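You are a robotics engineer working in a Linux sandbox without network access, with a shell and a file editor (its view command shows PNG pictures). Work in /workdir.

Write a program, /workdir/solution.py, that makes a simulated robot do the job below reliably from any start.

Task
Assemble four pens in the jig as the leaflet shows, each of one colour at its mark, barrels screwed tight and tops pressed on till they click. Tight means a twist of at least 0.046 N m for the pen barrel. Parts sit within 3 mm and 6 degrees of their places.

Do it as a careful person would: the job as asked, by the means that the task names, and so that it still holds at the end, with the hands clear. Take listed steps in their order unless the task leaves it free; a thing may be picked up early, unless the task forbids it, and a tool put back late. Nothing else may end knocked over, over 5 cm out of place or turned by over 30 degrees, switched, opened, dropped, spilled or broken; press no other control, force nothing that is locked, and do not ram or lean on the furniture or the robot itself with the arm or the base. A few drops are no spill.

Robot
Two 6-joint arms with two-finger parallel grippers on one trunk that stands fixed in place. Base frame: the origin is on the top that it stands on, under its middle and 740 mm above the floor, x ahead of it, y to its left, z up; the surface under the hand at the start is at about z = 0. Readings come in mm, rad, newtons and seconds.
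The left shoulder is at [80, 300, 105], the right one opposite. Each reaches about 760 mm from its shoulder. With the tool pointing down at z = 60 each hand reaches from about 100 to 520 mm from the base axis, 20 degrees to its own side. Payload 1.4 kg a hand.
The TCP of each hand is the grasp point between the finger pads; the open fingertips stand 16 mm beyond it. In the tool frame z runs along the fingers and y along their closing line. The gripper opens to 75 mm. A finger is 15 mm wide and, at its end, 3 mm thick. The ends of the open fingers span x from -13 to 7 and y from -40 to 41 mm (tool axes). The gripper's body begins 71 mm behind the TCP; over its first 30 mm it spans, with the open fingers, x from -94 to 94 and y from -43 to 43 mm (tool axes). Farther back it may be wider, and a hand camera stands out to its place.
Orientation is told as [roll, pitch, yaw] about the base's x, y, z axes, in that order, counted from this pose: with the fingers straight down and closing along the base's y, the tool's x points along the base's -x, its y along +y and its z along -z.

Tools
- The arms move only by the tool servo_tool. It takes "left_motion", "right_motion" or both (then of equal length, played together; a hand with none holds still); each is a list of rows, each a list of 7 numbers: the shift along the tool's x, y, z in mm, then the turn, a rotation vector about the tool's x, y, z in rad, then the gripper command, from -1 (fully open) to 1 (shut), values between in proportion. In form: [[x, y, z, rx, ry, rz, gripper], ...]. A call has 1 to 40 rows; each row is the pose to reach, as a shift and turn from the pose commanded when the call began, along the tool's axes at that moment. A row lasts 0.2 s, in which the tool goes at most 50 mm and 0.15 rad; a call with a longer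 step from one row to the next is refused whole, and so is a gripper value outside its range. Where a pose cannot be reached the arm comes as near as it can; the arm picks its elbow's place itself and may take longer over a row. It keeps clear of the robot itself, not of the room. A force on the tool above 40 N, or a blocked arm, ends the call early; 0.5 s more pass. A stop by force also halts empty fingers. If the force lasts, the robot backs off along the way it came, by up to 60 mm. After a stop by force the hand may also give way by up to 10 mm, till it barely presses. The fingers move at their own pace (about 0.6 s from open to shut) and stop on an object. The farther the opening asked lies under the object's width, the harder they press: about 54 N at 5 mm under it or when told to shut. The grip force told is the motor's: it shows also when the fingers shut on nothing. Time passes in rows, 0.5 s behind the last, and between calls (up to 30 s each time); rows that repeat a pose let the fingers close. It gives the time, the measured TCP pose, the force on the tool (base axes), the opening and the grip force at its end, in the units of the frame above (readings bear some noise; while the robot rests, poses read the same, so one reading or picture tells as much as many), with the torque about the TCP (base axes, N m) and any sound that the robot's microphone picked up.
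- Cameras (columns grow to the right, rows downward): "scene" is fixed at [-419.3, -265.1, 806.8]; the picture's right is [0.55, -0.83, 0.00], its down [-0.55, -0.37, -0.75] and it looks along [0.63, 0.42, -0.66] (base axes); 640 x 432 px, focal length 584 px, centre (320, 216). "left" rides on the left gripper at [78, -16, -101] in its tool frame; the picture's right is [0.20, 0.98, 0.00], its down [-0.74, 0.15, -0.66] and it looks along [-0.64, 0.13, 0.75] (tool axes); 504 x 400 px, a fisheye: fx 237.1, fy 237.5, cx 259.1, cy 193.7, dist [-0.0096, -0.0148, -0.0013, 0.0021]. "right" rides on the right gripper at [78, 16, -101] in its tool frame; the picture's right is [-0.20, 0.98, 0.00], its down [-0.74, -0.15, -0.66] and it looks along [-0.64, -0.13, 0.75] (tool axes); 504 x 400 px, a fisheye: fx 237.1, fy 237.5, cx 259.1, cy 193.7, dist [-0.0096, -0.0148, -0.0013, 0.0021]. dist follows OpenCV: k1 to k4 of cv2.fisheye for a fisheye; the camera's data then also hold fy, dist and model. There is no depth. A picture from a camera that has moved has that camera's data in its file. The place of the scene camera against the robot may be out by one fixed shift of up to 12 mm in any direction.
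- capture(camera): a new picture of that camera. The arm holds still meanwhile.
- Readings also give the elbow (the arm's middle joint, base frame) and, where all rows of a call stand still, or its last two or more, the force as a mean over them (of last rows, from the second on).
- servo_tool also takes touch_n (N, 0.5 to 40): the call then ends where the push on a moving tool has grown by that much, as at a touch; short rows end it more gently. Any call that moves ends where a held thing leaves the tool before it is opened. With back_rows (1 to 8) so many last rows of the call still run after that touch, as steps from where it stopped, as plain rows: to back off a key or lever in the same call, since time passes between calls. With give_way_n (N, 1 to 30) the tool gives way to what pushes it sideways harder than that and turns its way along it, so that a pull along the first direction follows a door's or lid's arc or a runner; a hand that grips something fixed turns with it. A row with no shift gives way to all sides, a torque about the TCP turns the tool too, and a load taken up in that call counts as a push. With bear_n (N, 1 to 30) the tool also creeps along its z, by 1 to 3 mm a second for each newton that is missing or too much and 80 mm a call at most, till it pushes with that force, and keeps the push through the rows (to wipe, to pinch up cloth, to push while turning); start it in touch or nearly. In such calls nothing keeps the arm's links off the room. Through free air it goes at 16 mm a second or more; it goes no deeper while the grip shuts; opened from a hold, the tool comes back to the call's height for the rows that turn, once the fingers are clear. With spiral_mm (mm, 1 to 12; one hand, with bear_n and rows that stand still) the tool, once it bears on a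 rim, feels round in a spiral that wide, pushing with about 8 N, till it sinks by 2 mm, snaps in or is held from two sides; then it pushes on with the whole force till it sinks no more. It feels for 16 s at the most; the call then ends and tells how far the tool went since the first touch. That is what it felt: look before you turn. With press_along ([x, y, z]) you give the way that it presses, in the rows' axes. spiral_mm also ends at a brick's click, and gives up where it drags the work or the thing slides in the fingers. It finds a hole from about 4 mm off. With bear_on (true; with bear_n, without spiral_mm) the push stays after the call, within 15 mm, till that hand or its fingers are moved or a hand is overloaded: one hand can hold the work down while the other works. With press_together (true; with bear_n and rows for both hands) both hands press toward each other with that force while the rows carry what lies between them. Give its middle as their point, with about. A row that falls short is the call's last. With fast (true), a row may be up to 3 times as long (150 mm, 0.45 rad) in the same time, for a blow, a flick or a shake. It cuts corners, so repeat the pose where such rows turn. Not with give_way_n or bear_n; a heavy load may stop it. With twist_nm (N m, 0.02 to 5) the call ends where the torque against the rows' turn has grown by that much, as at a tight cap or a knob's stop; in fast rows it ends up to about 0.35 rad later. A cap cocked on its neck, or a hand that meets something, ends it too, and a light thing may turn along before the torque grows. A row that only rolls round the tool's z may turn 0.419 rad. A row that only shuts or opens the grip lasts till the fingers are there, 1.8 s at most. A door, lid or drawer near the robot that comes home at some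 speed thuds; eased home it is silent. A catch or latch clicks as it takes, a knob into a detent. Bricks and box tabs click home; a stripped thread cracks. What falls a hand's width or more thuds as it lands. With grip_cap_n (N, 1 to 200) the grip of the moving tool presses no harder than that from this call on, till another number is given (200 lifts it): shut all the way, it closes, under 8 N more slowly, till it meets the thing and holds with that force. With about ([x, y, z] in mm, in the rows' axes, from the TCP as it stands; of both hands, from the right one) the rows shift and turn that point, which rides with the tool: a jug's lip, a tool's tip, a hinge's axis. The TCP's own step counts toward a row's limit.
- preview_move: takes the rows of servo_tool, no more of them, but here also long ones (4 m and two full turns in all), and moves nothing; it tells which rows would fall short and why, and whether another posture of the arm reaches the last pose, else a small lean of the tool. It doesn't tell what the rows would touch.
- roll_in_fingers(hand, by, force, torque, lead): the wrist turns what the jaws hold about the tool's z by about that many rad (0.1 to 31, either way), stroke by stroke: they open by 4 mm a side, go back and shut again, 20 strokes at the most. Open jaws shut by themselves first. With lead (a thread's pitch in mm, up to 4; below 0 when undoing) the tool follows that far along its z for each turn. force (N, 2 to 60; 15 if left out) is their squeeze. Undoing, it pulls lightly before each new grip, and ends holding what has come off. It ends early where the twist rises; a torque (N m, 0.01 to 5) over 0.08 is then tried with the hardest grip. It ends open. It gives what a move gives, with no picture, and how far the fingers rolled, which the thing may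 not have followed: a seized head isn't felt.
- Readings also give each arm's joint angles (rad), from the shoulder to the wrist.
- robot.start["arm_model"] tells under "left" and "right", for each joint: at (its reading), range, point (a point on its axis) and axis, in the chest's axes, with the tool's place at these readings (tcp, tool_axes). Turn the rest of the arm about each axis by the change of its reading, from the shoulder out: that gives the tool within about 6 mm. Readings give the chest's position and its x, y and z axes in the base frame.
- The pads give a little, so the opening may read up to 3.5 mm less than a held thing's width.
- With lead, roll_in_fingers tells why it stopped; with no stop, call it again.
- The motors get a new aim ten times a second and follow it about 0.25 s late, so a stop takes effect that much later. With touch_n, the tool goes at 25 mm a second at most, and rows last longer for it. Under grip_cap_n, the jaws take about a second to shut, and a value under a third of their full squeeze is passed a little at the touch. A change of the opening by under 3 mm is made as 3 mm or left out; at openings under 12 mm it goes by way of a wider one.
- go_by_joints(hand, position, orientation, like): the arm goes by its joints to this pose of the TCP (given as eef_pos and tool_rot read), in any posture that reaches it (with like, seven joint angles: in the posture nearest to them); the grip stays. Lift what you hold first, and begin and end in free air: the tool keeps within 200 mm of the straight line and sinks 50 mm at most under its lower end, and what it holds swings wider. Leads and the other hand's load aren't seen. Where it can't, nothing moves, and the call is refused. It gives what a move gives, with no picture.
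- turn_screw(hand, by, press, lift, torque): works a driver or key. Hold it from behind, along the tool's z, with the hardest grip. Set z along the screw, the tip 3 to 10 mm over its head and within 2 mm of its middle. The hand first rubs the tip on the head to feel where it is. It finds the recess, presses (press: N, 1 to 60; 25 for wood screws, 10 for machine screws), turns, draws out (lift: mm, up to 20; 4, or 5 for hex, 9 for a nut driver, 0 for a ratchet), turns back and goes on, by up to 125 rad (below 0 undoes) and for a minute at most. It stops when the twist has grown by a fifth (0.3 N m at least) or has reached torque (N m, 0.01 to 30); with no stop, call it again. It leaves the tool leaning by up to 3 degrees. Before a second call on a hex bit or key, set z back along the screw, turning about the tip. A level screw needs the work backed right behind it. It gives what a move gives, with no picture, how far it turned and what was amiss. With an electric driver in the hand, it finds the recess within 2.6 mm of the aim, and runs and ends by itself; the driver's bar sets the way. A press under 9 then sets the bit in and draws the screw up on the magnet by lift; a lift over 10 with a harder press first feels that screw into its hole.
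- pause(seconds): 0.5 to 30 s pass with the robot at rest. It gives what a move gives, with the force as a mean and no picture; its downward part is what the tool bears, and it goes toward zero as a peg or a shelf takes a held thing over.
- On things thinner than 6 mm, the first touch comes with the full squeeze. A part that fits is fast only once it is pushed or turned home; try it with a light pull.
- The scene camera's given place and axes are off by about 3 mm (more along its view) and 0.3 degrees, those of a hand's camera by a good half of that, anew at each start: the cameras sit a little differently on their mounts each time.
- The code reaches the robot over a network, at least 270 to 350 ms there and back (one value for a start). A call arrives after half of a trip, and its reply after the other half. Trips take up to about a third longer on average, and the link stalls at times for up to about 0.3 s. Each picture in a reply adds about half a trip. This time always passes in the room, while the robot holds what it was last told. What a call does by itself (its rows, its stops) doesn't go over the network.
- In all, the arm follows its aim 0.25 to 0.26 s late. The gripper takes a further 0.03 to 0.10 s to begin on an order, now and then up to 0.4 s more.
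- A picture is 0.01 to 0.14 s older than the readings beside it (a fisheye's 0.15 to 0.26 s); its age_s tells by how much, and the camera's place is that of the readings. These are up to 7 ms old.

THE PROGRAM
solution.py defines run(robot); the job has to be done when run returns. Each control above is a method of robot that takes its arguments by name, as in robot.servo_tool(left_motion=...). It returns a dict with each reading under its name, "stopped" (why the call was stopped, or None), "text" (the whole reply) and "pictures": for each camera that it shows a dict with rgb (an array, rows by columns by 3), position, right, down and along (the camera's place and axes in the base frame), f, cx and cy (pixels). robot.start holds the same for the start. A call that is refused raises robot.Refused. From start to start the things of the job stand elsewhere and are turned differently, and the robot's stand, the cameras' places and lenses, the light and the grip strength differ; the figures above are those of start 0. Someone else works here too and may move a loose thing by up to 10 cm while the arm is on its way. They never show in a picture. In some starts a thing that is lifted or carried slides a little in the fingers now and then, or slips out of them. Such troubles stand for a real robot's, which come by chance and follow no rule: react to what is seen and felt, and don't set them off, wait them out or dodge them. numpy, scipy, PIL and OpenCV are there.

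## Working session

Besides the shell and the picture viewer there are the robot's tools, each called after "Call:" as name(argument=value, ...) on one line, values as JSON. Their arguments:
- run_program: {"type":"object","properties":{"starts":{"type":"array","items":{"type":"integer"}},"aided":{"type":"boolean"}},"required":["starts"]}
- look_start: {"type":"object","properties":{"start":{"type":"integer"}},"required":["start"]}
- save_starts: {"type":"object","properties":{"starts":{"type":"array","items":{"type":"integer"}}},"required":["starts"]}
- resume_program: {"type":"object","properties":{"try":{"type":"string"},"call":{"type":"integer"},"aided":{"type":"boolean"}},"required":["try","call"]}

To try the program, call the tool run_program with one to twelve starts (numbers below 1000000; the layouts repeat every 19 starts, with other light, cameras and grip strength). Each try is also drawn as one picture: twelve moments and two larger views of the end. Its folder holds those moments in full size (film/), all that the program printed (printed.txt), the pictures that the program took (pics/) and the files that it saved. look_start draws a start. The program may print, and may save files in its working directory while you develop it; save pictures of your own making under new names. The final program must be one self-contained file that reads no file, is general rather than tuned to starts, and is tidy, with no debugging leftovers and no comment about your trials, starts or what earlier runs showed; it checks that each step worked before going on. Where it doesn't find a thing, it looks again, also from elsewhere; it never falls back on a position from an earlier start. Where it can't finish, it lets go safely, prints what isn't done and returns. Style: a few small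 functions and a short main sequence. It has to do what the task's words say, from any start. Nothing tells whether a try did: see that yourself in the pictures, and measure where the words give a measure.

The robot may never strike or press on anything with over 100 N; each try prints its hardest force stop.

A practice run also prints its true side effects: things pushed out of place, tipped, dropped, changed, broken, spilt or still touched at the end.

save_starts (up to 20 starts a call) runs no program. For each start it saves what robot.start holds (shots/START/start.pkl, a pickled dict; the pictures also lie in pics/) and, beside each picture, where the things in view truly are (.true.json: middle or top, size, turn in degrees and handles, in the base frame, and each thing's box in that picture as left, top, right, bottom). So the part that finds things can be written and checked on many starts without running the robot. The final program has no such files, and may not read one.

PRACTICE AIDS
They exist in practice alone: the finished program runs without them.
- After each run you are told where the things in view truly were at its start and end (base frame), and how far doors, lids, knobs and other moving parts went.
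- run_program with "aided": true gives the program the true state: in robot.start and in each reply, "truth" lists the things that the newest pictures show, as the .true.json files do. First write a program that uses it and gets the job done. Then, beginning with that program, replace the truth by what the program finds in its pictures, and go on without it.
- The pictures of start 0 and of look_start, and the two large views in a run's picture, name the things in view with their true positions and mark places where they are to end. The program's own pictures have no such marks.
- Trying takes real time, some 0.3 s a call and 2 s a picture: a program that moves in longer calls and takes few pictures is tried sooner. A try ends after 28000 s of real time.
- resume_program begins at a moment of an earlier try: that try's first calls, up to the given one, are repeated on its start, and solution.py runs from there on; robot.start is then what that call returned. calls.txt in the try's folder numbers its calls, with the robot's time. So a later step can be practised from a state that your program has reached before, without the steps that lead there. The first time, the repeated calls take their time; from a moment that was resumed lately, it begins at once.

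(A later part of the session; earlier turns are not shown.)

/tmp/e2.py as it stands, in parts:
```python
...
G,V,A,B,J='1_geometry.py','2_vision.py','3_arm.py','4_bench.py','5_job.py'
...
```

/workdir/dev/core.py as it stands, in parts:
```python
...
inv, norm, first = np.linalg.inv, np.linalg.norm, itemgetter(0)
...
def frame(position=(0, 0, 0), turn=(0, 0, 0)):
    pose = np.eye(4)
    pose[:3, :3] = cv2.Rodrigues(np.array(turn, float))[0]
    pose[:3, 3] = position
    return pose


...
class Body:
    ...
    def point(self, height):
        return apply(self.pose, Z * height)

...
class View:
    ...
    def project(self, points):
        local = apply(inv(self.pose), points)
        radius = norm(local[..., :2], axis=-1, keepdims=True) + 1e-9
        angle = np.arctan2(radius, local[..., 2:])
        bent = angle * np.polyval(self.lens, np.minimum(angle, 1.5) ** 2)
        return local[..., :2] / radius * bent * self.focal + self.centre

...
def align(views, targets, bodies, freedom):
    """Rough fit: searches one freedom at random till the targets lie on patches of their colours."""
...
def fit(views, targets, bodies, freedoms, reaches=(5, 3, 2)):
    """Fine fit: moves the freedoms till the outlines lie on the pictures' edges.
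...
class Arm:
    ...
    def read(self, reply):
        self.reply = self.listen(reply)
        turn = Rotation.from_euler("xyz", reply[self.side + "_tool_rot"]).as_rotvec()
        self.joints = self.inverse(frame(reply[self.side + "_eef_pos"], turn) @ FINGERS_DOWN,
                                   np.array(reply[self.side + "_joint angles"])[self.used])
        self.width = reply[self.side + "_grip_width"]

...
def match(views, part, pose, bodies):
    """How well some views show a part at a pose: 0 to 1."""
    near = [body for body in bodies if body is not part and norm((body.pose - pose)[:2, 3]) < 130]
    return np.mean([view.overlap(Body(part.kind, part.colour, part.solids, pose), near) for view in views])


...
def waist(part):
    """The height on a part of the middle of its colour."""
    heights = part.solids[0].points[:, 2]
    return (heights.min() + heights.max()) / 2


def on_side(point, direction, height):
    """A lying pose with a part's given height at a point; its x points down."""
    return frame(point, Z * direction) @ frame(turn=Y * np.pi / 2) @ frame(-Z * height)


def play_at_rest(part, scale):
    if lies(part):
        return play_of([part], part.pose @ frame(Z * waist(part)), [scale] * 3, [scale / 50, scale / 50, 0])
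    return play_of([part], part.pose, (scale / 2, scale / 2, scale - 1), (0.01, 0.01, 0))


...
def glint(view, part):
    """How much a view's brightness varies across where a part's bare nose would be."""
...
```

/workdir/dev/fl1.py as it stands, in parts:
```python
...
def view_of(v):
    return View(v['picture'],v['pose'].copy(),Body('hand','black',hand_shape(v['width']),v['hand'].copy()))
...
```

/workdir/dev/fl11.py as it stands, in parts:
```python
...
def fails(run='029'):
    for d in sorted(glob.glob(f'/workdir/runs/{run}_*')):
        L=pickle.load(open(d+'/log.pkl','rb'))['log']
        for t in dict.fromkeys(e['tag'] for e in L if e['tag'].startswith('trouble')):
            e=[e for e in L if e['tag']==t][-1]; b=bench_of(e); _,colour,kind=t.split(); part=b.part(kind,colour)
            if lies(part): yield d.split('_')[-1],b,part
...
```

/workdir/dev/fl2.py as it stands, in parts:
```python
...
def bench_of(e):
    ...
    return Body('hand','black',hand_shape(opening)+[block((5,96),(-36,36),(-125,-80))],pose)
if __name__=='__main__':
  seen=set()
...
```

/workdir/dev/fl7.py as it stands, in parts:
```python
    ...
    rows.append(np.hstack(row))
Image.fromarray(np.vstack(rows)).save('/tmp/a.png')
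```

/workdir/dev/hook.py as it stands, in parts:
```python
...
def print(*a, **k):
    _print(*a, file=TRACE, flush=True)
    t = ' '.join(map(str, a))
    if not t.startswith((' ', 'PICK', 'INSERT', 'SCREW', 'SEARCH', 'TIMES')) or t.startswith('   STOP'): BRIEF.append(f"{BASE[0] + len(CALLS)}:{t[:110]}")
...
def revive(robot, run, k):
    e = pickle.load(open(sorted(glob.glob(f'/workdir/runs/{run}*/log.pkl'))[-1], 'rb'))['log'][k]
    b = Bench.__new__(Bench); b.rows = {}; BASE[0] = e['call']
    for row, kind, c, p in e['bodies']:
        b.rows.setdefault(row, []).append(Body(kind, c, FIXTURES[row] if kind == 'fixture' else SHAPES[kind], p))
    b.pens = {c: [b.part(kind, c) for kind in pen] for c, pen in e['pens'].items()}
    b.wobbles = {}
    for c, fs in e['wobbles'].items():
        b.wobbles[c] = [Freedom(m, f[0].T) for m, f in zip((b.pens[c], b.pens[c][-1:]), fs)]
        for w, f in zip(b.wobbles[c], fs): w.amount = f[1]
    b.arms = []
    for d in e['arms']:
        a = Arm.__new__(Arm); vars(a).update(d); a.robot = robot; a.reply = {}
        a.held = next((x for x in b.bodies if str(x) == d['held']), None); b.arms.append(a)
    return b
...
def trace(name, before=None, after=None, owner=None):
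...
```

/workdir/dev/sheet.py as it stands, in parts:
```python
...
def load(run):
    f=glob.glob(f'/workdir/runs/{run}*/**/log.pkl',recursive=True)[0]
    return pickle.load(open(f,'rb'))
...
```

```bash
cd /workdir/runs; sed -n '/DROP blue grip/,/OK blue grip/p' 030_start2/trace.txt | grep -v "settle\|truth left\|truth right" | cut -c1-230
```

```text
DROP blue grip [331.  99. 169.]
   truth [([327.0, 113.0, 6.0], -81.0, 90), ([255.0, 155.0, 33.0], -80.0, 0), ([405.0, 155.0, 33.0], -70.0, 0), ([305.0, 155.0, 33.0], -60.0, 0)]
blue grip: let fall
  truth scene [('pen grip', [327.0, 113.0, 6.0], -81.0, 90), ('pen grip', [255.0, 155.0, 33.0], -80.0, 0), ('pen grip', [405.0, 155.0, 33.0], -70.0, 0), ('pen grip', [305.0, 155.0, 33.0], -60.0, 0)]
    grip (36,) 36.0 0.0
    lift 30 [350.91  83.91 190.31] [-0.2  -0.26  6.13] [-0.8, 1.7, -0.7]
SEARCH blue grip call 33 robot 109.6 real 130
  look 5 call 36 sup 0/866 miss [ -3.21   2.25 -25.83] foot 119.0 lean [-0.02  0.01] off [ 10.   4. -16. -24.  26.  49.] sock  TRUE ([305.0, 155.0, 33.0], -60.0, 0, [3.0, 63.0])
  spot 1 0.89 [334.2 111.4   6.8] dir -171 tilt 88
  look 6 call 39 sup 0/700 miss [-13.13 -42.16 -30.02] foot 119.0 lean [-0.02  0.01] off [  9.   2. -15. -27.  23.  46.] sock  TRUE ([305.0, 155.0, 33.0], -60.0, 0, [3.0, 63.0])
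  look 7 call 41 sup 0/892 miss [  9.    23.53 -25.24] foot 119.0 lean [-0.02  0.01] off [  9.   4. -15. -26.  25.  48.] sock  TRUE ([305.0, 155.0, 33.0], -60.0, 0, [3.0, 63.0])
  spot 3 0.91 [333.3 111.6   8.7] dir -171 tilt 87
PICK_UP blue grip call 41 robot None real 139
  GRAB left 90.0 [-29.4    0.     9.28] [333.3 111.6   8.7] dir -171 tilt 87
  look 8 call 45 sup 50/385 miss [  5.76 -11.29  48.38] foot 7.4 lean [-0.99 -0.15] off [  4.   1. -15. -30.  19.  46.] sock  TRUE ([327.0, 113.0, 6.0], -81.0, 90, [-3.0, 16.0])
  look 9 call 47 sup 24/295 miss [ 9.65 -0.42 14.26] foot 6.5 lean [-0.99 -0.14] off [  4.  -1. -10. -35.  18.  44.] sock  TRUE ([327.0, 113.0, 6.0], -81.0, 90, [-3.0, 16.0])
  look 10 call 49 sup 3/246 miss [14.   -1.26  9.63] foot 6.3 lean [-0.99 -0.16] off [  3.  -1.  -2. -45.  11.  41.] sock  TRUE ([326.0, 115.0, 6.0], -80.0, 90, [-3.0, 16.0])
blue grip: it is not where it was seen
  truth scene [('pen grip', [326.0, 115.0, 6.0], -80.0, 90), ('pen grip', [255.0, 155.0, 33.0], -80.0, 0), ('pen grip', [405.0, 155.0, 33.0], -70.0, 0), ('pen grip', [305.0, 155.0, 33.0], -60.0, 0)]
SEARCH blue grip call 52 robot None real 157
  look 12 call 55 sup 0/790 miss [ 21.31 -15.41 127.16] foot 6.3 lean [-0.99 -0.16] off [  9.   1. -13. -27.  25.  46.] sock  TRUE ([326.0, 115.0, 6.0], -80.0, 90, [-3.0, 16.0])
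  spot 1 0.9 [333.5 113.4   6.8] dir -171 tilt 89
  look 13 call 57 sup 0/649 miss [ -1.24 -42.69 120.7 ] foot 6.3 lean [-0.99 -0.16] off [  6.   3. -15. -26.  22.  45.] sock  TRUE ([326.0, 115.0, 6.0], -80.0, 90, [-3.0, 16.0])
  look 14 call 60 sup 0/863 miss [ 30.71  24.55 123.49] foot 6.3 lean [-0.99 -0.16] off [  8.   3. -14. -27.  26.  47.] sock  TRUE ([326.0, 115.0, 6.0], -80.0, 90, [-3.0, 16.0])
  spot 3 0.91 [330.3 112.8   5.9] dir 9 tilt 94
PICK_UP blue grip call 60 robot None real 167
  GRAB left 106.0 [26.99  0.    2.98] [330.3 112.8   5.9] dir 9 tilt 94
  look 15 call 64 sup 32/323 miss [ -8.34 -14.18  49.51] foot 8.2 lean [0.98 0.18] off [  7.   4. -16. -25.  20.  49.] sock  TRUE ([326.0, 115.0, 6.0], -80.0, 90, [-3.0, 16.0])
  look 16 call 66 sup 8/267 miss [-12.19  -2.45  14.97] foot 8.1 lean [0.98 0.17] off [  4.   5. -13. -29.  19.  47.] sock  TRUE ([326.0, 115.0, 6.0], -81.0, 90, [-3.0, 16.0])
    lift -15 [329.97 113.58   5.44] [ 0.63 -1.34  9.59] [2.4, -2.5, 6.2]
    grip (0, 25) 12.2 24.2
    lift 45 [329.93 113.04  38.48] [ 0.66 -1.91 -2.37] [1.7, -1.4, -1.3]
  held [28.72  0.12  6.8 ] 12.2
  PUT left [394.8 -20.    6.3] dir -72 tilt 90
   STOP servo_tool stopped in row 7 (left hand): the held thing left the tool; the commanded pose is now the measured one
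   TEXT 70 ['heard: thud', 'stopped in row 7 (left hand): the held thing left the tool; the commanded pose is now the measured one']
    grip (36,) 36.0 0.1
    lift 30 [349.45  98.35 166.79] [ 0.76 -0.82  2.06] [-0.8, 0.1, -0.3]
blue grip: the left arm did not get through: stopped in row 7 (left hand): the held thing left the tool; the commanded pose is now the measured one
  truth scene [('pen grip', [288.0, 103.0, 6.0], 175.0, 90), ('pen grip', [255.0, 155.0, 33.0], -80.0, 0), ('pen grip', [405.0, 155.0, 33.0], -70.0, 0), ('pen grip', [305.0, 155.0, 33.0], -60.0, 0)]
PICK_UP blue grip call 75 robot None real 188
  GRAB right 57.0 [36.97  0.   35.66] [394.8 -20.    6.3] dir -72 tilt 90
  look 18 call 80 sup 0/156 miss [-16.61   5.78  42.08] foot 6.2 lean [ 0.32 -0.95] off [-23.   8. -23.   5. -14.  -3.] sock  TRUE ([288.0, 103.0, 6.0], 175.0, 90, [0.0, 13.0])
blue grip: it is not where it was seen
  truth scene [('pen grip', [288.0, 103.0, 6.0], 175.0, 90), ('pen grip', [255.0, 155.0, 33.0], -80.0, 0), ('pen grip', [405.0, 155.0, 33.0], -70.0, 0), ('pen grip', [305.0, 155.0, 33.0], -60.0, 0)]
SEARCH blue grip call 83 robot None real 198
  look 20 call 87 sup 0/703 miss [-50.69   0.45 137.41] foot 6.2 lean [ 0.32 -0.95] off [  7.   6. -16. -24.  26.  46.] sock  TRUE ([288.0, 103.0, 6.0], 175.0, 90, [0.0, 13.0])
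  spot 1 0.95 [295.1 101.8   6.8] dir -175 tilt 90
  look 21 call 89 sup 0/789 miss [-156.32 -117.82  124.51] foot 6.2 lean [ 0.32 -0.95] off [  7.   2. -13. -29.  23.  46.] sock  TRUE ([288.0, 103.0, 6.0], 175.0, 90, [0.0, 13.0])
  look 22 call 91 sup 0/879 miss [-134.12  -36.3   130.3 ] foot 6.2 lean [ 0.32 -0.95] off [  8.   3. -13. -27.  26.  49.] sock  TRUE ([288.0, 103.0, 6.0], 175.0, 90, [0.0, 13.0])
  spot 3 0.95 [295.3 102.    5.9] dir -175 tilt 89
PICK_UP blue grip call 91 robot None real 210
  GRAB left 57.0 [36.97  0.   35.66] [295.3 102.    5.9] dir -175 tilt 89
  look 23 call 95 sup 40/432 miss [-15.04   4.44  39.34] foot 6.3 lean [-1.   -0.08] off [  6.  -2.  -0. -31.  23.  41.] sock  TRUE ([288.0, 103.0, 6.0], 175.0, 90, [0.0, 13.0])
  look 24 call 97 sup 24/318 miss [-1.72  0.95 11.95] foot 6.4 lean [-1.   -0.06] off [  2.  -3.  -1. -31.  22.  38.] sock  TRUE ([288.0, 106.0, 6.0], -179.0, 90, [0.0, 13.0])
    lift -15 [282.92 103.98   4.83] [-0.85  1.33  5.84] [-2.9, 2.2, 6.3]
    grip (0, 25) 13.6 24.8
    lift 45 [284.43  99.95  47.69] [ 0.56 -2.47  3.65] [-0.2, 1.4, 0.5]
  held [36.88 -0.02 36.44] 13.6
INSERT blue grip call 100 robot 272.7 real 225
  look 25 call 106 sup 82/1557 miss [-3.66  2.28  7.08] lean [-0.   -0.03] hold [2.57 0.05 7.23] [-0.84  0.  ] pen [0. 0.] foot 41.1 TRUE ([276.0, 55.0, 69.0], -180.0, 2, [39.0, 99.0])
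  look 26 call 109 sup 79/1568 miss [-0.4   0.95  5.9 ] lean [ 0. -0.] hold [2.54 0.04 7.31] [-0.84  0.  ] pen [0. 0.] foot 39.9 TRUE ([280.0, 55.0, 68.0], -179.0, 1, [38.0, 98.0])
  lower 25 got 23.1 off [-1.26  1.55] F [0.8, -1.4, -1.6] w 11.9
  lower 18 got 18.2 off [-0.21 -0.16] F [-1.5, 0.0, 0.6] w 11.9
  lower 0 got 17.3 off [ 9.59 -6.01] F [-6.8, 5.4, 4.6] w 12.2
    grip (36,) 36.0 0.1
    lift 30 [292.79  48.85  79.73] [ 2.42 -2.93  5.44] [0.0, -0.6, 0.2]
  look 27 call 116 sup 40/1529 miss [30.74  1.51 22.22] foot 4.0 lean [ 0.04 -0.03] off [  9.  -2.  -0. -31.  21.  33.] sock [ 1.21 -0.62] TRUE ([282.0, 53.0, 47.0], -177.0, 13, [16.0, 78.0])
  match [0.47 0.51 0.56 0.6  0.64 0.69 0.72 0.75 0.75 0.72 0.68 0.61]
blue grip: it does not sit right
  truth scene [('pen grip', [282.0, 53.0, 47.0], -177.0, 13), ('pen grip', [255.0, 155.0, 33.0], -80.0, 0), ('pen grip', [405.0, 155.0, 33.0], -70.0, 0), ('pen grip', [305.0, 155.0, 33.0], -60.0, 0)]
  look 29 call 121 sup 41/1524 miss [30.65  1.43 22.21] foot 4.0 lean [ 0.04 -0.03] off [  8.  -2.  -1. -30.  20.  34.] sock [ 1.17 -0.63] TRUE ([282.0, 53.0, 47.0], -177.0, 13, [16.0, 78.0])
  match [0.47 0.51 0.55 0.6  0.64 0.67 0.71 0.74 0.74 0.72 0.68 0.61]
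PICK blue grip call 121 robot None real 260
  plan [('left', 5, -28), ('left', 5, -88), ('right', 5, 31), ('left', 5, 31), ('right', 5, 91), ('right', 5, -28)]
  look 30 call 127 sup 35/647 miss [ 1.16  5.29 29.59] foot 20.0 lean [ 0.04 -0.02] off [-18.  10. -13.  -2. -11.   2.] sock [0.71 0.04] TRUE ([282.0, 53.0, 47.0], -177.0, 13, [16.0, 78.0])
  look 31 call 129 sup 36/550 miss [-0.28  3.18 -6.76] foot 20.0 lean [ 0.04 -0.02] off [-19.   9.  -8.  -5.  -4.   1.] sock [ 1.07 -0.03] TRUE ([282.0, 53.0, 47.0], -177.0, 13, [16.0, 78.0])
  look 32 call 131 sup 34/570 miss [-1.66 -0.07  0.4 ] foot 20.0 lean [ 0.05 -0.02] off [-19.   9.  -9.  -4.  -6.   2.] sock [ 1.4  -0.33] TRUE ([282.0, 53.0, 47.0], -177.0, 13, [16.0, 78.0])
    grip (0, 25) 12.2 18.1
    lift 27.977780341434396 [290.79  53.15  84.04] [0.2  0.84 1.36] [0.1, 0.5, -0.8]
INSERT blue grip call 133 robot 358.9 real 277
  look 33 call 139 sup 60/1011 miss [-0.48 -3.11 16.79] lean [0.03 0.05] hold [-2.9  -0.18  2.72] [-0.21  0.01] pen [0. 0.] foot 50.8 TRUE ([280.0, 53.0, 80.0], -90.0, 9, [49.0, 111.0])
  look 34 call 142 sup 63/978 miss [-0.34 -0.64  6.93] lean [0.03 0.03] hold [-3.69 -0.21  2.62] [-0.25  0.  ] pen [0. 0.] foot 40.9 TRUE ([280.0, 55.0, 70.0], -89.0, 5, [39.0, 100.0])
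  lower 25 got 22.8 off [-0.52  1.28] F [3.1, 4.8, 1.0] w 12.2
  lower 18 got 14.5 off [-1.17  0.65] F [2.2, 3.3, -0.2] w 12.2
  lower 0 got 4.7 off [-0.52  0.24] F [-2.5, -3.0, 0.9] w 12.2
    grip (36,) 36.0 0.1
    lift 30 [288.53  51.28  64.23] [ 0.96  0.67 -2.14] [-0.3, 0.0, -0.8]
  look 35 call 149 sup 43/939 miss [ -67.25 -201.24  119.65] foot 4.0 lean [-0.    0.01] off [  6.   1. -13. -28.  16.  45.] sock [0.06 0.21] TRUE ([280.0, 54.0, 34.0], -90.0, 3, [4.0, 64.0])
  match [0.8  0.79 0.73 0.67 0.62 0.58 0.55 0.52 0.49 0.45 0.38 0.32]
OK blue grip
```

```bash
cd /workdir/runs; sed -n '/DROP black barrel/,/OK black barrel/p' 030_start6/trace.txt | grep -v "settle\|truth left\|truth right" | cut -c1-230; for d in 030_*; do echo "== $d"; grep -E "spot|GRAB|PUT|held|lift -15" $d/trace.txt | cut -c1-150; done | head -150
```

```text
DROP black barrel [258. -50. 209.]
   truth [([405.0, -60.0, 38.0], -90.0, 0), ([305.0, -60.0, 38.0], -90.0, 0), ([355.0, -60.0, 38.0], -90.0, 0), ([248.0, -21.0, 7.0], 98.0, 90)]
black barrel: let fall
  truth scene [('pen barrel', [405.0, -60.0, 38.0], -90.0, 0), ('pen barrel', [305.0, -60.0, 38.0], -90.0, 0), ('pen barrel', [355.0, -60.0, 38.0], -90.0, 0), ('pen barrel', [248.0, -21.0, 7.0], 98.0, 90)]
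    grip (36,) 36.0 0.1
    lift 30 [266.67 -39.74 224.81] [4.29 6.89 1.9 ] [-2.2, -4.1, -4.7]
SEARCH black barrel call 219 robot 636.5 real 484
  look 50 call 222 sup 0/567 miss [ -1.91  -4.06 -56.52] foot 142.8 lean [-0.01 -0.  ] off [-48.   0.  22.  73.  42. -32.] sock  TRUE ([305.0, -60.0, 38.0], -90.0, 0, [3.0, 73.0])
  spot 1 0.76 [238.4 -42.2  41.7] dir 5 tilt 91
  look 51 call 224 sup 0/623 miss [  8.32 -47.   -56.29] foot 142.8 lean [-0.01 -0.  ] off [-50.   1.  26.  72.  40. -33.] sock  TRUE ([305.0, -60.0, 38.0], -90.0, 0, [3.0, 73.0])
  look 52 call 227 sup 0/527 miss [-32.67  10.83 -58.31] foot 142.8 lean [-0.01 -0.  ] off [-44.   1.  20.  74.  43. -30.] sock  TRUE ([305.0, -60.0, 38.0], -90.0, 0, [3.0, 73.0])
  spot 3 0.74 [245.5 -35.5   8. ] dir -175 tilt 87
PICK_UP black barrel call 227 robot None real 493
  GRAB right 57.0 [51.35  0.   44.72] [245.5 -35.5   8. ] dir -175 tilt 87
  look 53 call 230 sup 68/490 miss [-11.37  -5.86  39.93] foot 4.1 lean [-0.99 -0.1 ] off [-65.   9.  25.  67.  22. -49.] sock  TRUE ([248.0, -21.0, 7.0], 98.0, 90, [-3.0, 16.0])
  look 54 call 232 sup 31/372 miss [ 2.82  1.96 12.78] foot 6.2 lean [-0.99 -0.09] off [-66.  12.  22.  65.  18. -54.] sock  TRUE ([248.0, -17.0, 7.0], 8.0, 90, [0.0, 14.0])
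  look 55 call 234 sup 60/441 miss [-4.83  5.85 16.17] foot 4.8 lean [-0.99 -0.12] off [-68.  12.  19.  67.  16. -54.] sock  TRUE ([250.0, -28.0, 7.0], 99.0, 90, [-1.0, 15.0])
  look 56 call 236 sup 60/429 miss [-2.94  1.97 14.17] foot 4.5 lean [-0.99 -0.12] off [-67.  12.  17.  69.  13. -54.] sock  TRUE ([250.0, -28.0, 7.0], 99.0, 90, [-1.0, 15.0])
  look 57 call 238 sup 56/420 miss [-3.05  2.21 13.26] foot 4.5 lean [-0.99 -0.12] off [-69.  12.  19.  66.  13. -55.] sock  TRUE ([250.0, -28.0, 7.0], 99.0, 90, [-1.0, 15.0])
  look 58 call 240 sup 60/424 miss [-2.65  1.84 14.44] foot 5.0 lean [-0.99 -0.12] off [-67.  13.  18.  68.  14. -55.] sock  TRUE ([250.0, -28.0, 7.0], 99.0, 90, [-1.0, 15.0])
  look 59 call 242 sup 58/422 miss [-3.43  2.37 12.8 ] foot 4.7 lean [-0.99 -0.12] off [-69.  11.  20.  65.  15. -58.] sock  TRUE ([250.0, -28.0, 7.0], 99.0, 90, [-1.0, 15.0])
  look 60 call 244 sup 59/421 miss [-2.84  1.92 14.  ] foot 4.3 lean [-0.99 -0.12] off [-68.  12.  18.  65.  14. -58.] sock  TRUE ([250.0, -28.0, 7.0], 99.0, 90, [-1.0, 15.0])
  look 61 call 246 sup 58/418 miss [-2.71  1.94 13.52] foot 4.4 lean [-0.99 -0.12] off [-69.  12.  19.  63.  13. -59.] sock  TRUE ([250.0, -28.0, 7.0], 99.0, 90, [-1.0, 15.0])
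  look 62 call 248 sup 59/420 miss [-2.61  1.99 13.84] foot 4.7 lean [-0.99 -0.12] off [-69.  12.  18.  65.  14. -58.] sock  TRUE ([250.0, -28.0, 7.0], 99.0, 90, [-1.0, 15.0])
    lift -15 [222.56 -43.03   4.73] [-0.28  1.26  5.02] [-2.4, -1.6, 3.7]
    grip (0, 25) 12.7 21.0
    lift 45 [223.04 -47.07  44.8 ] [ 0.16 -2.37  0.09] [0.3, 1.6, 0.2]
  held [51.28  0.25 45.  ] 12.5
INSERT black barrel call 251 robot 732.8 real 532
  look 63 call 257 sup 151/1403 miss [ -5.48 -16.31  57.95] lean [0.04 0.09] hold [ 1.22 -0.1   5.98] [-0.87  0.  ] pen [ 0.49 -0.28] foot 121.9 TRUE ([277.0, 23.0, 156.0], -43.0, 6, [121.0, 192.0])
  look 64 call 262 sup 142/1372 miss [ 2.08 -2.39 57.45] lean [-0.    0.01] hold [ 1.2  -0.07  5.84] [-0.87  0.  ] pen [ 0.47 -0.3 ] foot 121.4 TRUE ([283.0, 34.0, 156.0], -43.0, 0, [121.0, 191.0])
  lower 107 got 106.9 off [-0.35  0.15] F [0.3, 0.6, -0.2] w 12.5
  lower 78 got 77.5 off [ 0.65 -1.99] F [0.0, -0.8, -1.0] w 12.5
  look 65 call 267 sup 104/1336 miss [ 2.13 -0.01  5.66] lean [0. 0.] hold [ 1.04 -0.14  6.26] [-0.87 -0.  ] pen [0.42 0.34] foot 69.7 TRUE ([283.0, 37.0, 104.0], -42.0, 0, [69.0, 139.0])
  look 66 call 270 sup 103/1355 miss [0.85 0.06 4.81] lean [0. 0.] hold [ 0.82 -0.25  6.68] [-0.88 -0.  ] pen [-0.07  0.41] foot 68.8 TRUE ([281.0, 36.0, 104.0], -43.0, 0, [69.0, 139.0])
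  lower 55 got 63.8 off [3.44 2.45] F [0.0, -2.4, 0.9] w 12.5
  FEEL [282.35  22.1   63.94]
  lower 55 got 63.8 off [3.11 2.96] F [-0.9, -0.7, 2.1] w 12.5
  lower 71 got 72.0 off [1.74 0.15] F [1.1, 0.1, -1.7] w 12.5
  look 67 call 278 sup 103/1337 miss [-2.51 -0.77  5.97] lean [0.02 0.01] hold [ 0.99 -0.32  6.42] [-0.89 -0.  ] pen [-0.64  0.03] foot 70.0 TRUE ([278.0, 36.0, 105.0], -43.0, 2, [70.0, 140.0])
  look 68 call 281 sup 102/1356 miss [ 0.13 -0.23  6.2 ] lean [0. 0.] hold [ 0.81 -0.3   6.48] [-0.89 -0.  ] pen [-0.12  0.2 ] foot 70.2 TRUE ([281.0, 36.0, 105.0], -43.0, 0, [70.0, 140.0])
  lower 55 got 63.8 off [3.12 4.12] F [0.0, -0.8, 0.9] w 12.5
  FEEL [282.39  22.8   64.12]
  lower 55 got 63.7 off [3.5  3.64] F [-0.6, -0.8, 0.7] w 12.5
  lower 71 got 73.2 off [1.71 0.2 ] F [-0.7, 1.0, -1.1] w 12.5
  look 69 call 289 sup 105/1333 miss [-1.84 -2.02  6.84] lean [0.04 0.03] hold [ 1.07 -0.26  6.23] [-0.91 -0.  ] pen [-0.17  0.33] foot 70.8 TRUE ([280.0, 35.0, 106.0], -43.0, 2, [70.0, 141.0])
  look 70 call 292 sup 101/1312 miss [-0.13  0.16  4.73] lean [0. 0.] hold [ 1.05 -0.25  6.08] [-0.91 -0.  ] pen [-0.    0.05] foot 68.7 TRUE ([280.0, 36.0, 103.0], -43.0, 0, [68.0, 138.0])
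  lower 55 got 64.1 off [2.47 3.84] F [0.0, -0.9, 0.8] w 12.5
  FEEL [281.92  22.89  63.9 ]
  lower 55 got 64.1 off [3.07 4.99] F [0.1, -0.9, -1.0] w 12.5
  lower 71 got 71.8 off [ 1.07 -0.13] F [-0.4, -0.2, -1.2] w 12.5
black barrel: it does not go in
  truth scene [('pen barrel', [405.0, -60.0, 38.0], -90.0, 0), ('pen barrel', [305.0, -60.0, 38.0], -90.0, 0), ('pen barrel', [355.0, -60.0, 38.0], -90.0, 0), ('pen barrel', [281.0, 34.0, 107.0], -43.0, 2)]
    grip (36,) 35.5 0.1
    lift 30 [282.2   22.49 163.07] [0.86 1.01 2.54] [0.5, 0.4, -1.4]
  look 72 call 304 sup 149/1253 miss [ -76.58 -203.74   75.3 ] foot 59.0 lean [ 0.01 -0.  ] off [ 48.  -9.  -9. -51. -39. -17.] sock [ 0.68 -0.24] TRUE ([281.0, 36.0, 94.0], -38.0, 1, [59.0, 129.0])
  match [0.88 0.86 0.81 0.76 0.72 0.68 0.64 0.61 0.58 0.56 0.53 0.5 ]
OK black barrel
== 030_start0
  spot 1 0.86 [152.1 104.1   6.9] dir 51 tilt 89
  spot 3 0.93 [151.9 104.4   6.6] dir 52 tilt 87
  GRAB left 90.0 [29.4   0.    9.28] [151.9 104.4   6.6] dir 52 tilt 87
    lift -15 [150.32 108.86   1.92] [-2.14  4.98  6.74] [-1.0, 1.2, 7.8]
  held [33.1   0.2  10.24] 13.7
  PUT left [349.3   6.    6.2] dir 72 tilt 90
  GRAB left 57.0 [36.97  0.   35.66] [349.3   6.    6.2] dir 72 tilt 90
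    lift -15 [347.66  19.58   0.14] [-0.66  0.29  2.97] [-2.7, 1.4, 0.7]
  held [37.98 -0.4  31.43] 13.8
  spot 1 0.92 [263.6 222.4  34.8] dir 177 tilt 90
  spot 3 0.94 [264.1 223.   33.1] dir 177 tilt 90
  spot 1 0.91 [315.4 -57.    4.8] dir 168 tilt 83
  spot 3 0.97 [306.3 -54.7   7.4] dir -10 tilt 91
  GRAB right 90.0 [41.31  0.    9.14] [306.3 -54.7   7.4] dir -10 tilt 91
    lift -15 [312.34 -55.78   1.55] [ 0.39 -0.98  4.96] [-1.1, -1.0, 2.8]
  held [40.47 -0.    9.24] 13.1
  PUT right [345.5  -5.4   6.4] dir 72 tilt 90
  GRAB left 57.0 [51.35  0.   44.72] [345.5  -5.4   6.4] dir 72 tilt 90
    lift -15 [352.17  18.48   1.5 ] [1.19 0.52 3.99] [-3.4, 0.4, 2.0]
  held [53.33  0.   43.92] 12.6
== 030_start10
  spot 1 0.86 [195.  168.2   6.6] dir -175 tilt 90
  spot 3 0.83 [195.2 168.    6.2] dir -176 tilt 89
  spot 1 0.45 [521.2   9.3  33.4] dir -172 tilt 91
  spot 3 0.45 [502.9   6.7  36.3] dir -172 tilt 92
  spot 1 0.79 [  98.6 -182.1   81.1] dir 169 tilt 1
  spot 3 0.26 [ 141.4 -240.7   51.1] dir -124 tilt 1
  spot 1 0.61 [500.1  26.   33.2] dir -161 tilt 91
  spot 3 0.36 [426.4  -7.6  45.7] dir -5 tilt 2
  spot 1 0.66 [235.2  45.4   0.1] dir 139 tilt 90
  spot 3 0.74 [231.4  47.8   6.9] dir 140 tilt 86
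  GRAB right 90.0 [60.2  0.  13.2] [231.4  47.8   6.9] dir 140 tilt 86
    lift -15 [226.03  57.97   4.73] [1.37 2.89 4.77] [-1.1, -3.8, -0.3]
  held [59.85  0.31 12.12] 4.6
  PUT right [287.7 -17.5   2.3] dir 72 tilt 90
  GRAB left 57.0 [71.88  0.   62.72] [287.7 -17.5   2.3] dir 72 tilt 90
    lift -15 [300.06  18.65   0.37] [0.65 0.45 2.74] [-2.2, 1.4, 2.6]
  held [74.15  0.09 60.76] 5.0
  spot 1 0.58 [ 42.8 -53.7  34.9] dir -131 tilt 94
  spot 3 0.53 [ 32.2 -43.5  -1.1] dir 55 tilt 91
  spot 1 0.59 [ 37.1 -57.3  34.9] dir 52 tilt 86
  spot 3 0.55 [ 30.1 -44.4  -1.1] dir 52 tilt 92
== 030_start12
  spot 1 0.94 [325.3  83.2   6.3] dir -94 tilt 91
  spot 3 0.95 [324.9  83.6   7.5] dir -93 tilt 92
  GRAB left 90.0 [29.4   0.    9.28] [324.9  83.6   7.5] dir -93 tilt 92
    lift -15 [325.93  86.03   0.89] [1.14 0.1  5.47] [-1.4, 2.0, 1.5]
  held [29.47  0.13  8.58] 13.8
  PUT left [390.9   2.9   6.2] dir 72 tilt 90
  GRAB left 57.0 [36.97  0.   35.66] [390.9   2.9   6.2] dir 72 tilt 90
    lift -15 [392.16  15.56   1.86] [-0.14 -0.25  4.42] [-2.2, 1.2, 1.2]
  held [37.23 -0.03 34.43] 13.8
  spot 1 0.62 [251.  106.7  51.1] dir 178 tilt 0
  spot 3 0.9 [273.3 120.5   8.6] dir -131 tilt 90
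  GRAB left 57.0 [71.88  0.   62.72] [273.3 120.5   8.6] dir -131 tilt 90
    lift -15 [247.8   94.19   8.14] [-1.6   1.46  3.16] [0.0, 0.4, 1.9]
  held [72.91 -0.03 61.  ] 4.8
  spot 1 0.89 [ 399.8 -109.5   38.6] dir 68 tilt 0
  spot 3 0.89 [ 402.3 -110.    35.2] dir 10 tilt 0
== 030_start2
  spot 1 0.89 [334.2 111.4   6.8] dir -171 tilt 88
  spot 3 0.91 [333.3 111.6   8.7] dir -171 tilt 87
  GRAB left 90.0 [-29.4    0.     9.28] [333.3 111.6   8.7] dir -171 tilt 87
  spot 1 0.9 [333.5 113.4   6.8] dir -171 tilt 89
  spot 3 0.91 [330.3 112.8   5.9] dir 9 tilt 94
  GRAB left 106.0 [26.99  0.    2.98] [330.3 112.8   5.9] dir 9 tilt 94
    lift -15 [329.97 113.58   5.44] [ 0.63 -1.34  9.59] [2.4, -2.5, 6.2]
  held [28.72  0.12  6.8 ] 12.2
  PUT left [394.8 -20.    6.3] dir -72 tilt 90
   STOP servo_tool stopped in row 7 (left hand): the held thing left the tool; the commanded pose is now the measured one
   TEXT 70 ['heard: thud', 'stopped in row 7 (left hand): the held thing left the tool; the commanded pose is now the measured one']
blue grip: the left arm did not get through: stopped in row 7 (left hand): the held thing left the tool; the commanded pose is now the measured one
  GRAB right 57.0 [36.97  0.   35.66] [394.8 -20.    6.3] dir -72 tilt 90
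  spot 1 0.95 [295.1 101.8   6.8] dir -175 tilt 90
  spot 3 0.95 [295.3 102.    5.9] dir -175 tilt 89
  GRAB left 57.0 [36.97  0.   35.66] [295.3 102.    5.9] dir -175 tilt 89
    lift -15 [282.92 103.98   4.83] [-0.85  1.33  5.84] [-2.9, 2.2, 6.3]
  held [36.88 -0.02 36.44] 13.6
  spot 1 0.0 [288.9  52.6  67. ] dir 82 tilt 0
  spot 1 0.01 [288.9  52.6  67. ] dir 125 tilt 0
  spot 1 0.97 [194.3 198.5   2.8] dir -100 tilt 90
  spot 3 0.95 [194.1 198.3   3.1] dir -100 tilt 91
  GRAB left 57.0 [71.88  0.   62.72] [194.1 198.3   3.1] dir -100 tilt 91
    lift -15 [185.59 165.61   3.28] [-1.5   3.52  4.72] [-1.3, 2.9, 3.1]
  held [69.52 -0.12 60.56] 4.8
  spot 1 0.94 [293.7 -38.6   7.1] dir 168 tilt 90
  spot 3 0.94 [287.5 -36.   10.8] dir -12 tilt 90
== 030_start4
  spot 1 0.93 [232.4 107.    5.8] dir -118 tilt 92
  spot 3 0.95 [232.5 106.9   6. ] dir -118 tilt 90
  GRAB left 57.0 [36.97  0.   35.66] [232.5 106.9   6. ] dir -118 tilt 90
    lift -15 [227.72  98.12   4.39] [-0.05  1.41  5.1 ] [-0.2, 0.2, 2.4]
  held [35.21  0.18 35.16] 13.9
  spot 1 0.01 [284.9   4.8  67. ] dir -59 tilt 0
  spot 1 0.62 [645.1 -96.6  31. ] dir -177 tilt 92
  spot 3 0.45 [ 542.1 -100.    53.1] dir -99 tilt 0
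  spot 1 0.76 [395.  119.5   3. ] dir 179 tilt 90
  spot 3 0.84 [394.5 119.4   3.3] dir 179 tilt 89
  GRAB left 90.0 [-60.2   0.   13.2] [394.5 119.4   3.3] dir 179 tilt 89
    lift -15 [383.09 118.32   0.63] [ 0.47 -0.28  4.12] [-2.4, 1.9, -0.1]
  held [-60.04   0.02  13.32] 4.6
  PUT left [352.2 -55.    2.3] dir 60 tilt 90
  GRAB left 57.0 [71.88  0.   62.72] [352.2 -55.    2.3] dir 60 tilt 90
    lift -15 [372.6  -23.9    6.69] [ 2.77 -1.58  9.02] [-4.0, 1.8, 0.9]
  held [70.79  0.36 65.24] 3.8
  spot 1 0.82 [ 324.3 -129.    36.9] dir -168 tilt 0
  spot 3 0.82 [ 325.1 -129.2   35.1] dir -104 tilt 0
== 030_start6
  spot 1 0.88 [369.4 250.7   6.7] dir 3 tilt 94
  spot 3 0.88 [367.5 249.7   9.6] dir 3 tilt 93
  spot 1 0.85 [370.9  14.8   2.5] dir 159 tilt 89
  spot 3 0.41 [317.  241.3  19.4] dir 15 tilt 90
  spot 1 0.87 [370.8  14.4   2. ] dir 159 tilt 89
  spot 3 0.85 [370.3  14.9   3.3] dir 159 tilt 90
  GRAB right 90.0 [60.2  0.  13.2] [370.3  14.9   3.3] dir 159 tilt 90
    lift -15 [359.19  19.37   3.2 ] [-0.41 -0.75  9.2 ] [1.5, 3.6, 5.3]
  held [61.53  0.22 15.53] 4.8
  PUT right [350.7  22.1   2.4] dir 60 tilt 90
  GRAB left 57.0 [71.88  0.   62.72] [350.7  22.1   2.4] dir 60 tilt 90
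    lift -15 [366.43  55.58   2.  ] [-0.48  0.63  3.57] [-3.7, 1.5, 0.5]
  held [72.76 -0.11 61.15] 4.6
  spot 1 0.76 [238.4 -42.2  41.7] dir 5 tilt 91
  spot 3 0.74 [245.5 -35.5   8. ] dir -175 tilt 87
  GRAB right 57.0 [51.35  0.   44.72] [245.5 -35.5   8. ] dir -175 tilt 87
    lift -15 [222.56 -43.03   4.73] [-0.28  1.26  5.02] [-2.4, -1.6, 3.7]
  held [51.28  0.25 45.  ] 12.5
```

```bash
cd /workdir/dev; cat > fl14.py <<'EOF'
from fl2 import *
import re
def finds(runs=('029','030')):
  for run in runs:
    for d in sorted(glob.glob(f'/workdir/runs/{run}_*')):
        L=pickle.load(open(d+'/log.pkl','rb'))['log']; looks=[]; lines=open(d+'/trace.txt').read().split('\n')
        for n,l in enumerate(lines):
            if m:=re.match(r'  look (\d+)',l): looks.append(int(m[1]))
            if l.startswith('  spot 3') and lines[n+1].startswith('PICK_UP'):
                E=[L[k] for k in looks[-3:]]; _,colour,kind=E[-1]['tag'].split()
                nums=[float(x) for x in re.findall(r'-?\d+\.?\d*',l)]
                b=bench_of(E[-1]); part=b.part(kind,colour); part.missing=True
                pose=on_side(np.array(nums[2:5]),np.radians(nums[5]),{'grip':30,'refill':49,'barrel':35}[kind])
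                yield d.split('/')[-1],b,part,[view_of(e['views'][0]) for e in E],pose
def settled(bench,views,part,pose):
    stray = Body(part.kind, part.colour, part.solids, pose)
    freedom = play_at_rest(stray, 3)
    align(views, [stray], [stray, *bench.bodies], freedom)
    sup=fit(views, [stray], [stray, *bench.bodies], [freedom])[stray]
    return np.mean(sorted(match([view], part, stray.pose, bench.bodies) for view in views)[-2:]), sup, stray
if __name__=='__main__':
  rows=[]
  for s,b,part,views,pose in finds():
    A=settled(b,views,part,pose); B=settled(b,views,part,A[2].pose@frame(2*waist(part)*Z,X*np.pi))
    print(s,part,'match %.3f %.3f sup %.0f %.0f'%(A[0],B[0],A[1],B[1]),'glint',[[round(glint(v,r[2]),1) for v in views[-2:]] for r in (A,B)],flush=True)
    if part.kind=='grip':
        row=[]; part=A[2]; m=waist(part)
        for v in views:
            a=part.pose[:3,2]; side=np.cross(a,part.point(m)-v.pose[:3,3]); side/=norm(side)
            P=part.point(m)+np.arange(-48,48,0.25)[None,:,None]*a+np.arange(-12,12,0.25)[:,None,None]*side
            px=v.project(P).astype(np.float32)
            im=cv2.remap(v.picture['rgb'],px[...,0],px[...,1],cv2.INTER_CUBIC)
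            cv2.putText(im,s,(2,12),0,0.4,(255,255,0)); row.append(im)
        rows.append(np.hstack(row))
  Image.fromarray(np.vstack(rows)).save('/tmp/a.png')
EOF
python3 fl14.py
```

```text
029_start0 blue grip match 0.892 0.880 sup 123 111 glint [[np.float32(16.4), np.float32(4.4)], [np.float32(6.6), np.float32(12.7)]]
029_start0 red refill match 0.901 0.903 sup 160 158 glint [[np.float32(13.9), np.float32(4.8)], [np.float32(5.5), np.float32(6.6)]]
029_start10 blue grip match 0.943 0.924 sup 141 136 glint [[np.float32(23.3), np.float32(9.8)], [np.float32(12.7), np.float32(14.9)]]
029_start10 black refill match 0.731 0.712 sup 80 83 glint [[np.float32(4.7), np.float32(5.3)], [np.float32(14.3), np.float32(2.8)]]
029_start12 blue grip match 0.853 0.841 sup 59 39 glint [[np.float32(20.1), np.float32(11.1)], [np.float32(15.4), np.float32(17.2)]]
029_start12 black refill match 0.923 0.680 sup 191 186 glint [[np.float32(5.9), np.float32(9.8)], [np.float32(2.2), np.float32(35.3)]]
029_start12 green barrel match 0.896 0.902 sup 166 157 glint [[np.float32(16.0), np.float32(20.2)], [np.float32(14.5), np.float32(18.2)]]
029_start2 blue grip match 0.900 0.883 sup 129 110 glint [[np.float32(16.5), np.float32(7.3)], [np.float32(9.7), np.float32(7.1)]]
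029_start2 green refill match 0.950 0.952 sup 175 171 glint [[np.float32(9.5), np.float32(6.3)], [np.float32(0.6), np.float32(0.9)]]
029_start2 green barrel match 0.968 0.948 sup 280 288 glint [[np.float32(6.6), np.float32(18.8)], [np.float32(9.6), np.float32(9.3)]]
029_start4 red grip match 0.945 0.884 sup 148 131 glint [[np.float32(28.1), np.float32(32.2)], [np.float32(11.7), np.float32(7.9)]]
029_start4 black refill match 0.805 0.662 sup 190 189 glint [[np.float32(3.2), np.float32(5.7)], [np.float32(7.7), np.float32(12.7)]]
029_start6 red grip match 0.909 0.862 sup 108 120 glint [[np.float32(26.1), np.float32(26.5)], [np.float32(20.7), np.float32(24.2)]]
029_start6 black refill match 0.612 0.546 sup 138 138 glint [[np.float32(1.8), np.float32(1.7)], [np.float32(9.9), np.float32(10.0)]]
029_start6 green barrel match 0.936 0.886 sup 167 167 glint [[np.float32(17.0), np.float32(14.5)], [np.float32(11.3), np.float32(15.7)]]
030_start0 blue grip match 0.935 0.923 sup 169 137 glint [[np.float32(8.8), np.float32(8.4)], [np.float32(22.8), np.float32(20.1)]]
030_start0 blue refill match 0.935 0.933 sup 191 190 glint [[np.float32(9.0), np.float32(17.6)], [np.float32(1.6), np.float32(0.9)]]
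030_start0 red barrel match 0.972 0.941 sup 271 275 glint [[np.float32(22.7), np.float32(29.1)], [np.float32(15.8), np.float32(16.0)]]
030_start10 blue grip match 0.810 0.820 sup 98 63 glint [[np.float32(23.3), np.float32(25.5)], [np.float32(12.6), np.float32(11.9)]]
030_start10 black refill match 0.747 0.686 sup 158 153 glint [[np.float32(4.5), np.float32(9.8)], [np.float32(8.3), np.float32(12.3)]]
030_start10 black barrel match 0.547 0.514 sup 59 60 glint [[np.float32(7.4), np.float32(20.2)], [np.float32(6.7), np.float32(9.1)]]
030_start12 blue grip match 0.952 0.931 sup 170 156 glint [[np.float32(9.2), np.float32(19.5)], [np.float32(12.8), np.float32(12.2)]]
030_start12 blue refill match 0.921 0.927 sup 90 88 glint [[np.float32(14.0), np.float32(10.5)], [np.float32(0.8), np.float32(0.8)]]
030_start2 blue grip match 0.904 0.904 sup 132 103 glint [[np.float32(15.7), np.float32(9.3)], [np.float32(12.3), np.float32(9.1)]]
030_start2 blue grip match 0.895 0.898 sup 96 131 glint [[np.float32(7.7), np.float32(8.5)], [np.float32(17.1), np.float32(13.3)]]
030_start2 blue grip match 0.946 0.898 sup 126 104 glint [[np.float32(15.1), np.float32(5.7)], [np.float32(8.3), np.float32(9.3)]]
030_start2 blue refill match 0.954 0.950 sup 186 185 glint [[np.float32(13.0), np.float32(8.6)], [np.float32(0.8), np.float32(0.9)]]
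030_start2 blue barrel match 0.937 0.923 sup 216 240 glint [[np.float32(9.9), np.float32(24.4)], [np.float32(9.6), np.float32(14.6)]]
030_start4 red grip match 0.949 0.918 sup 172 142 glint [[np.float32(18.2), np.float32(14.4)], [np.float32(19.7), np.float32(27.3)]]
030_start4 red refill match 0.841 0.835 sup 181 176 glint [[np.float32(14.3), np.float32(8.5)], [np.float32(3.6), np.float32(2.9)]]
030_start6 red grip match 0.876 0.803 sup 69 80 glint [[np.float32(23.8), np.float32(21.7)], [np.float32(13.3), np.float32(15.0)]]
030_start6 black refill match 0.846 0.807 sup 197 192 glint [[np.float32(3.8), np.float32(7.1)], [np.float32(1.7), np.float32(7.5)]]
030_start6 black barrel match 0.738 0.756 sup 203 181 glint [[np.float32(12.5), np.float32(12.6)], [np.float32(5.5), np.float32(5.5)]]
```

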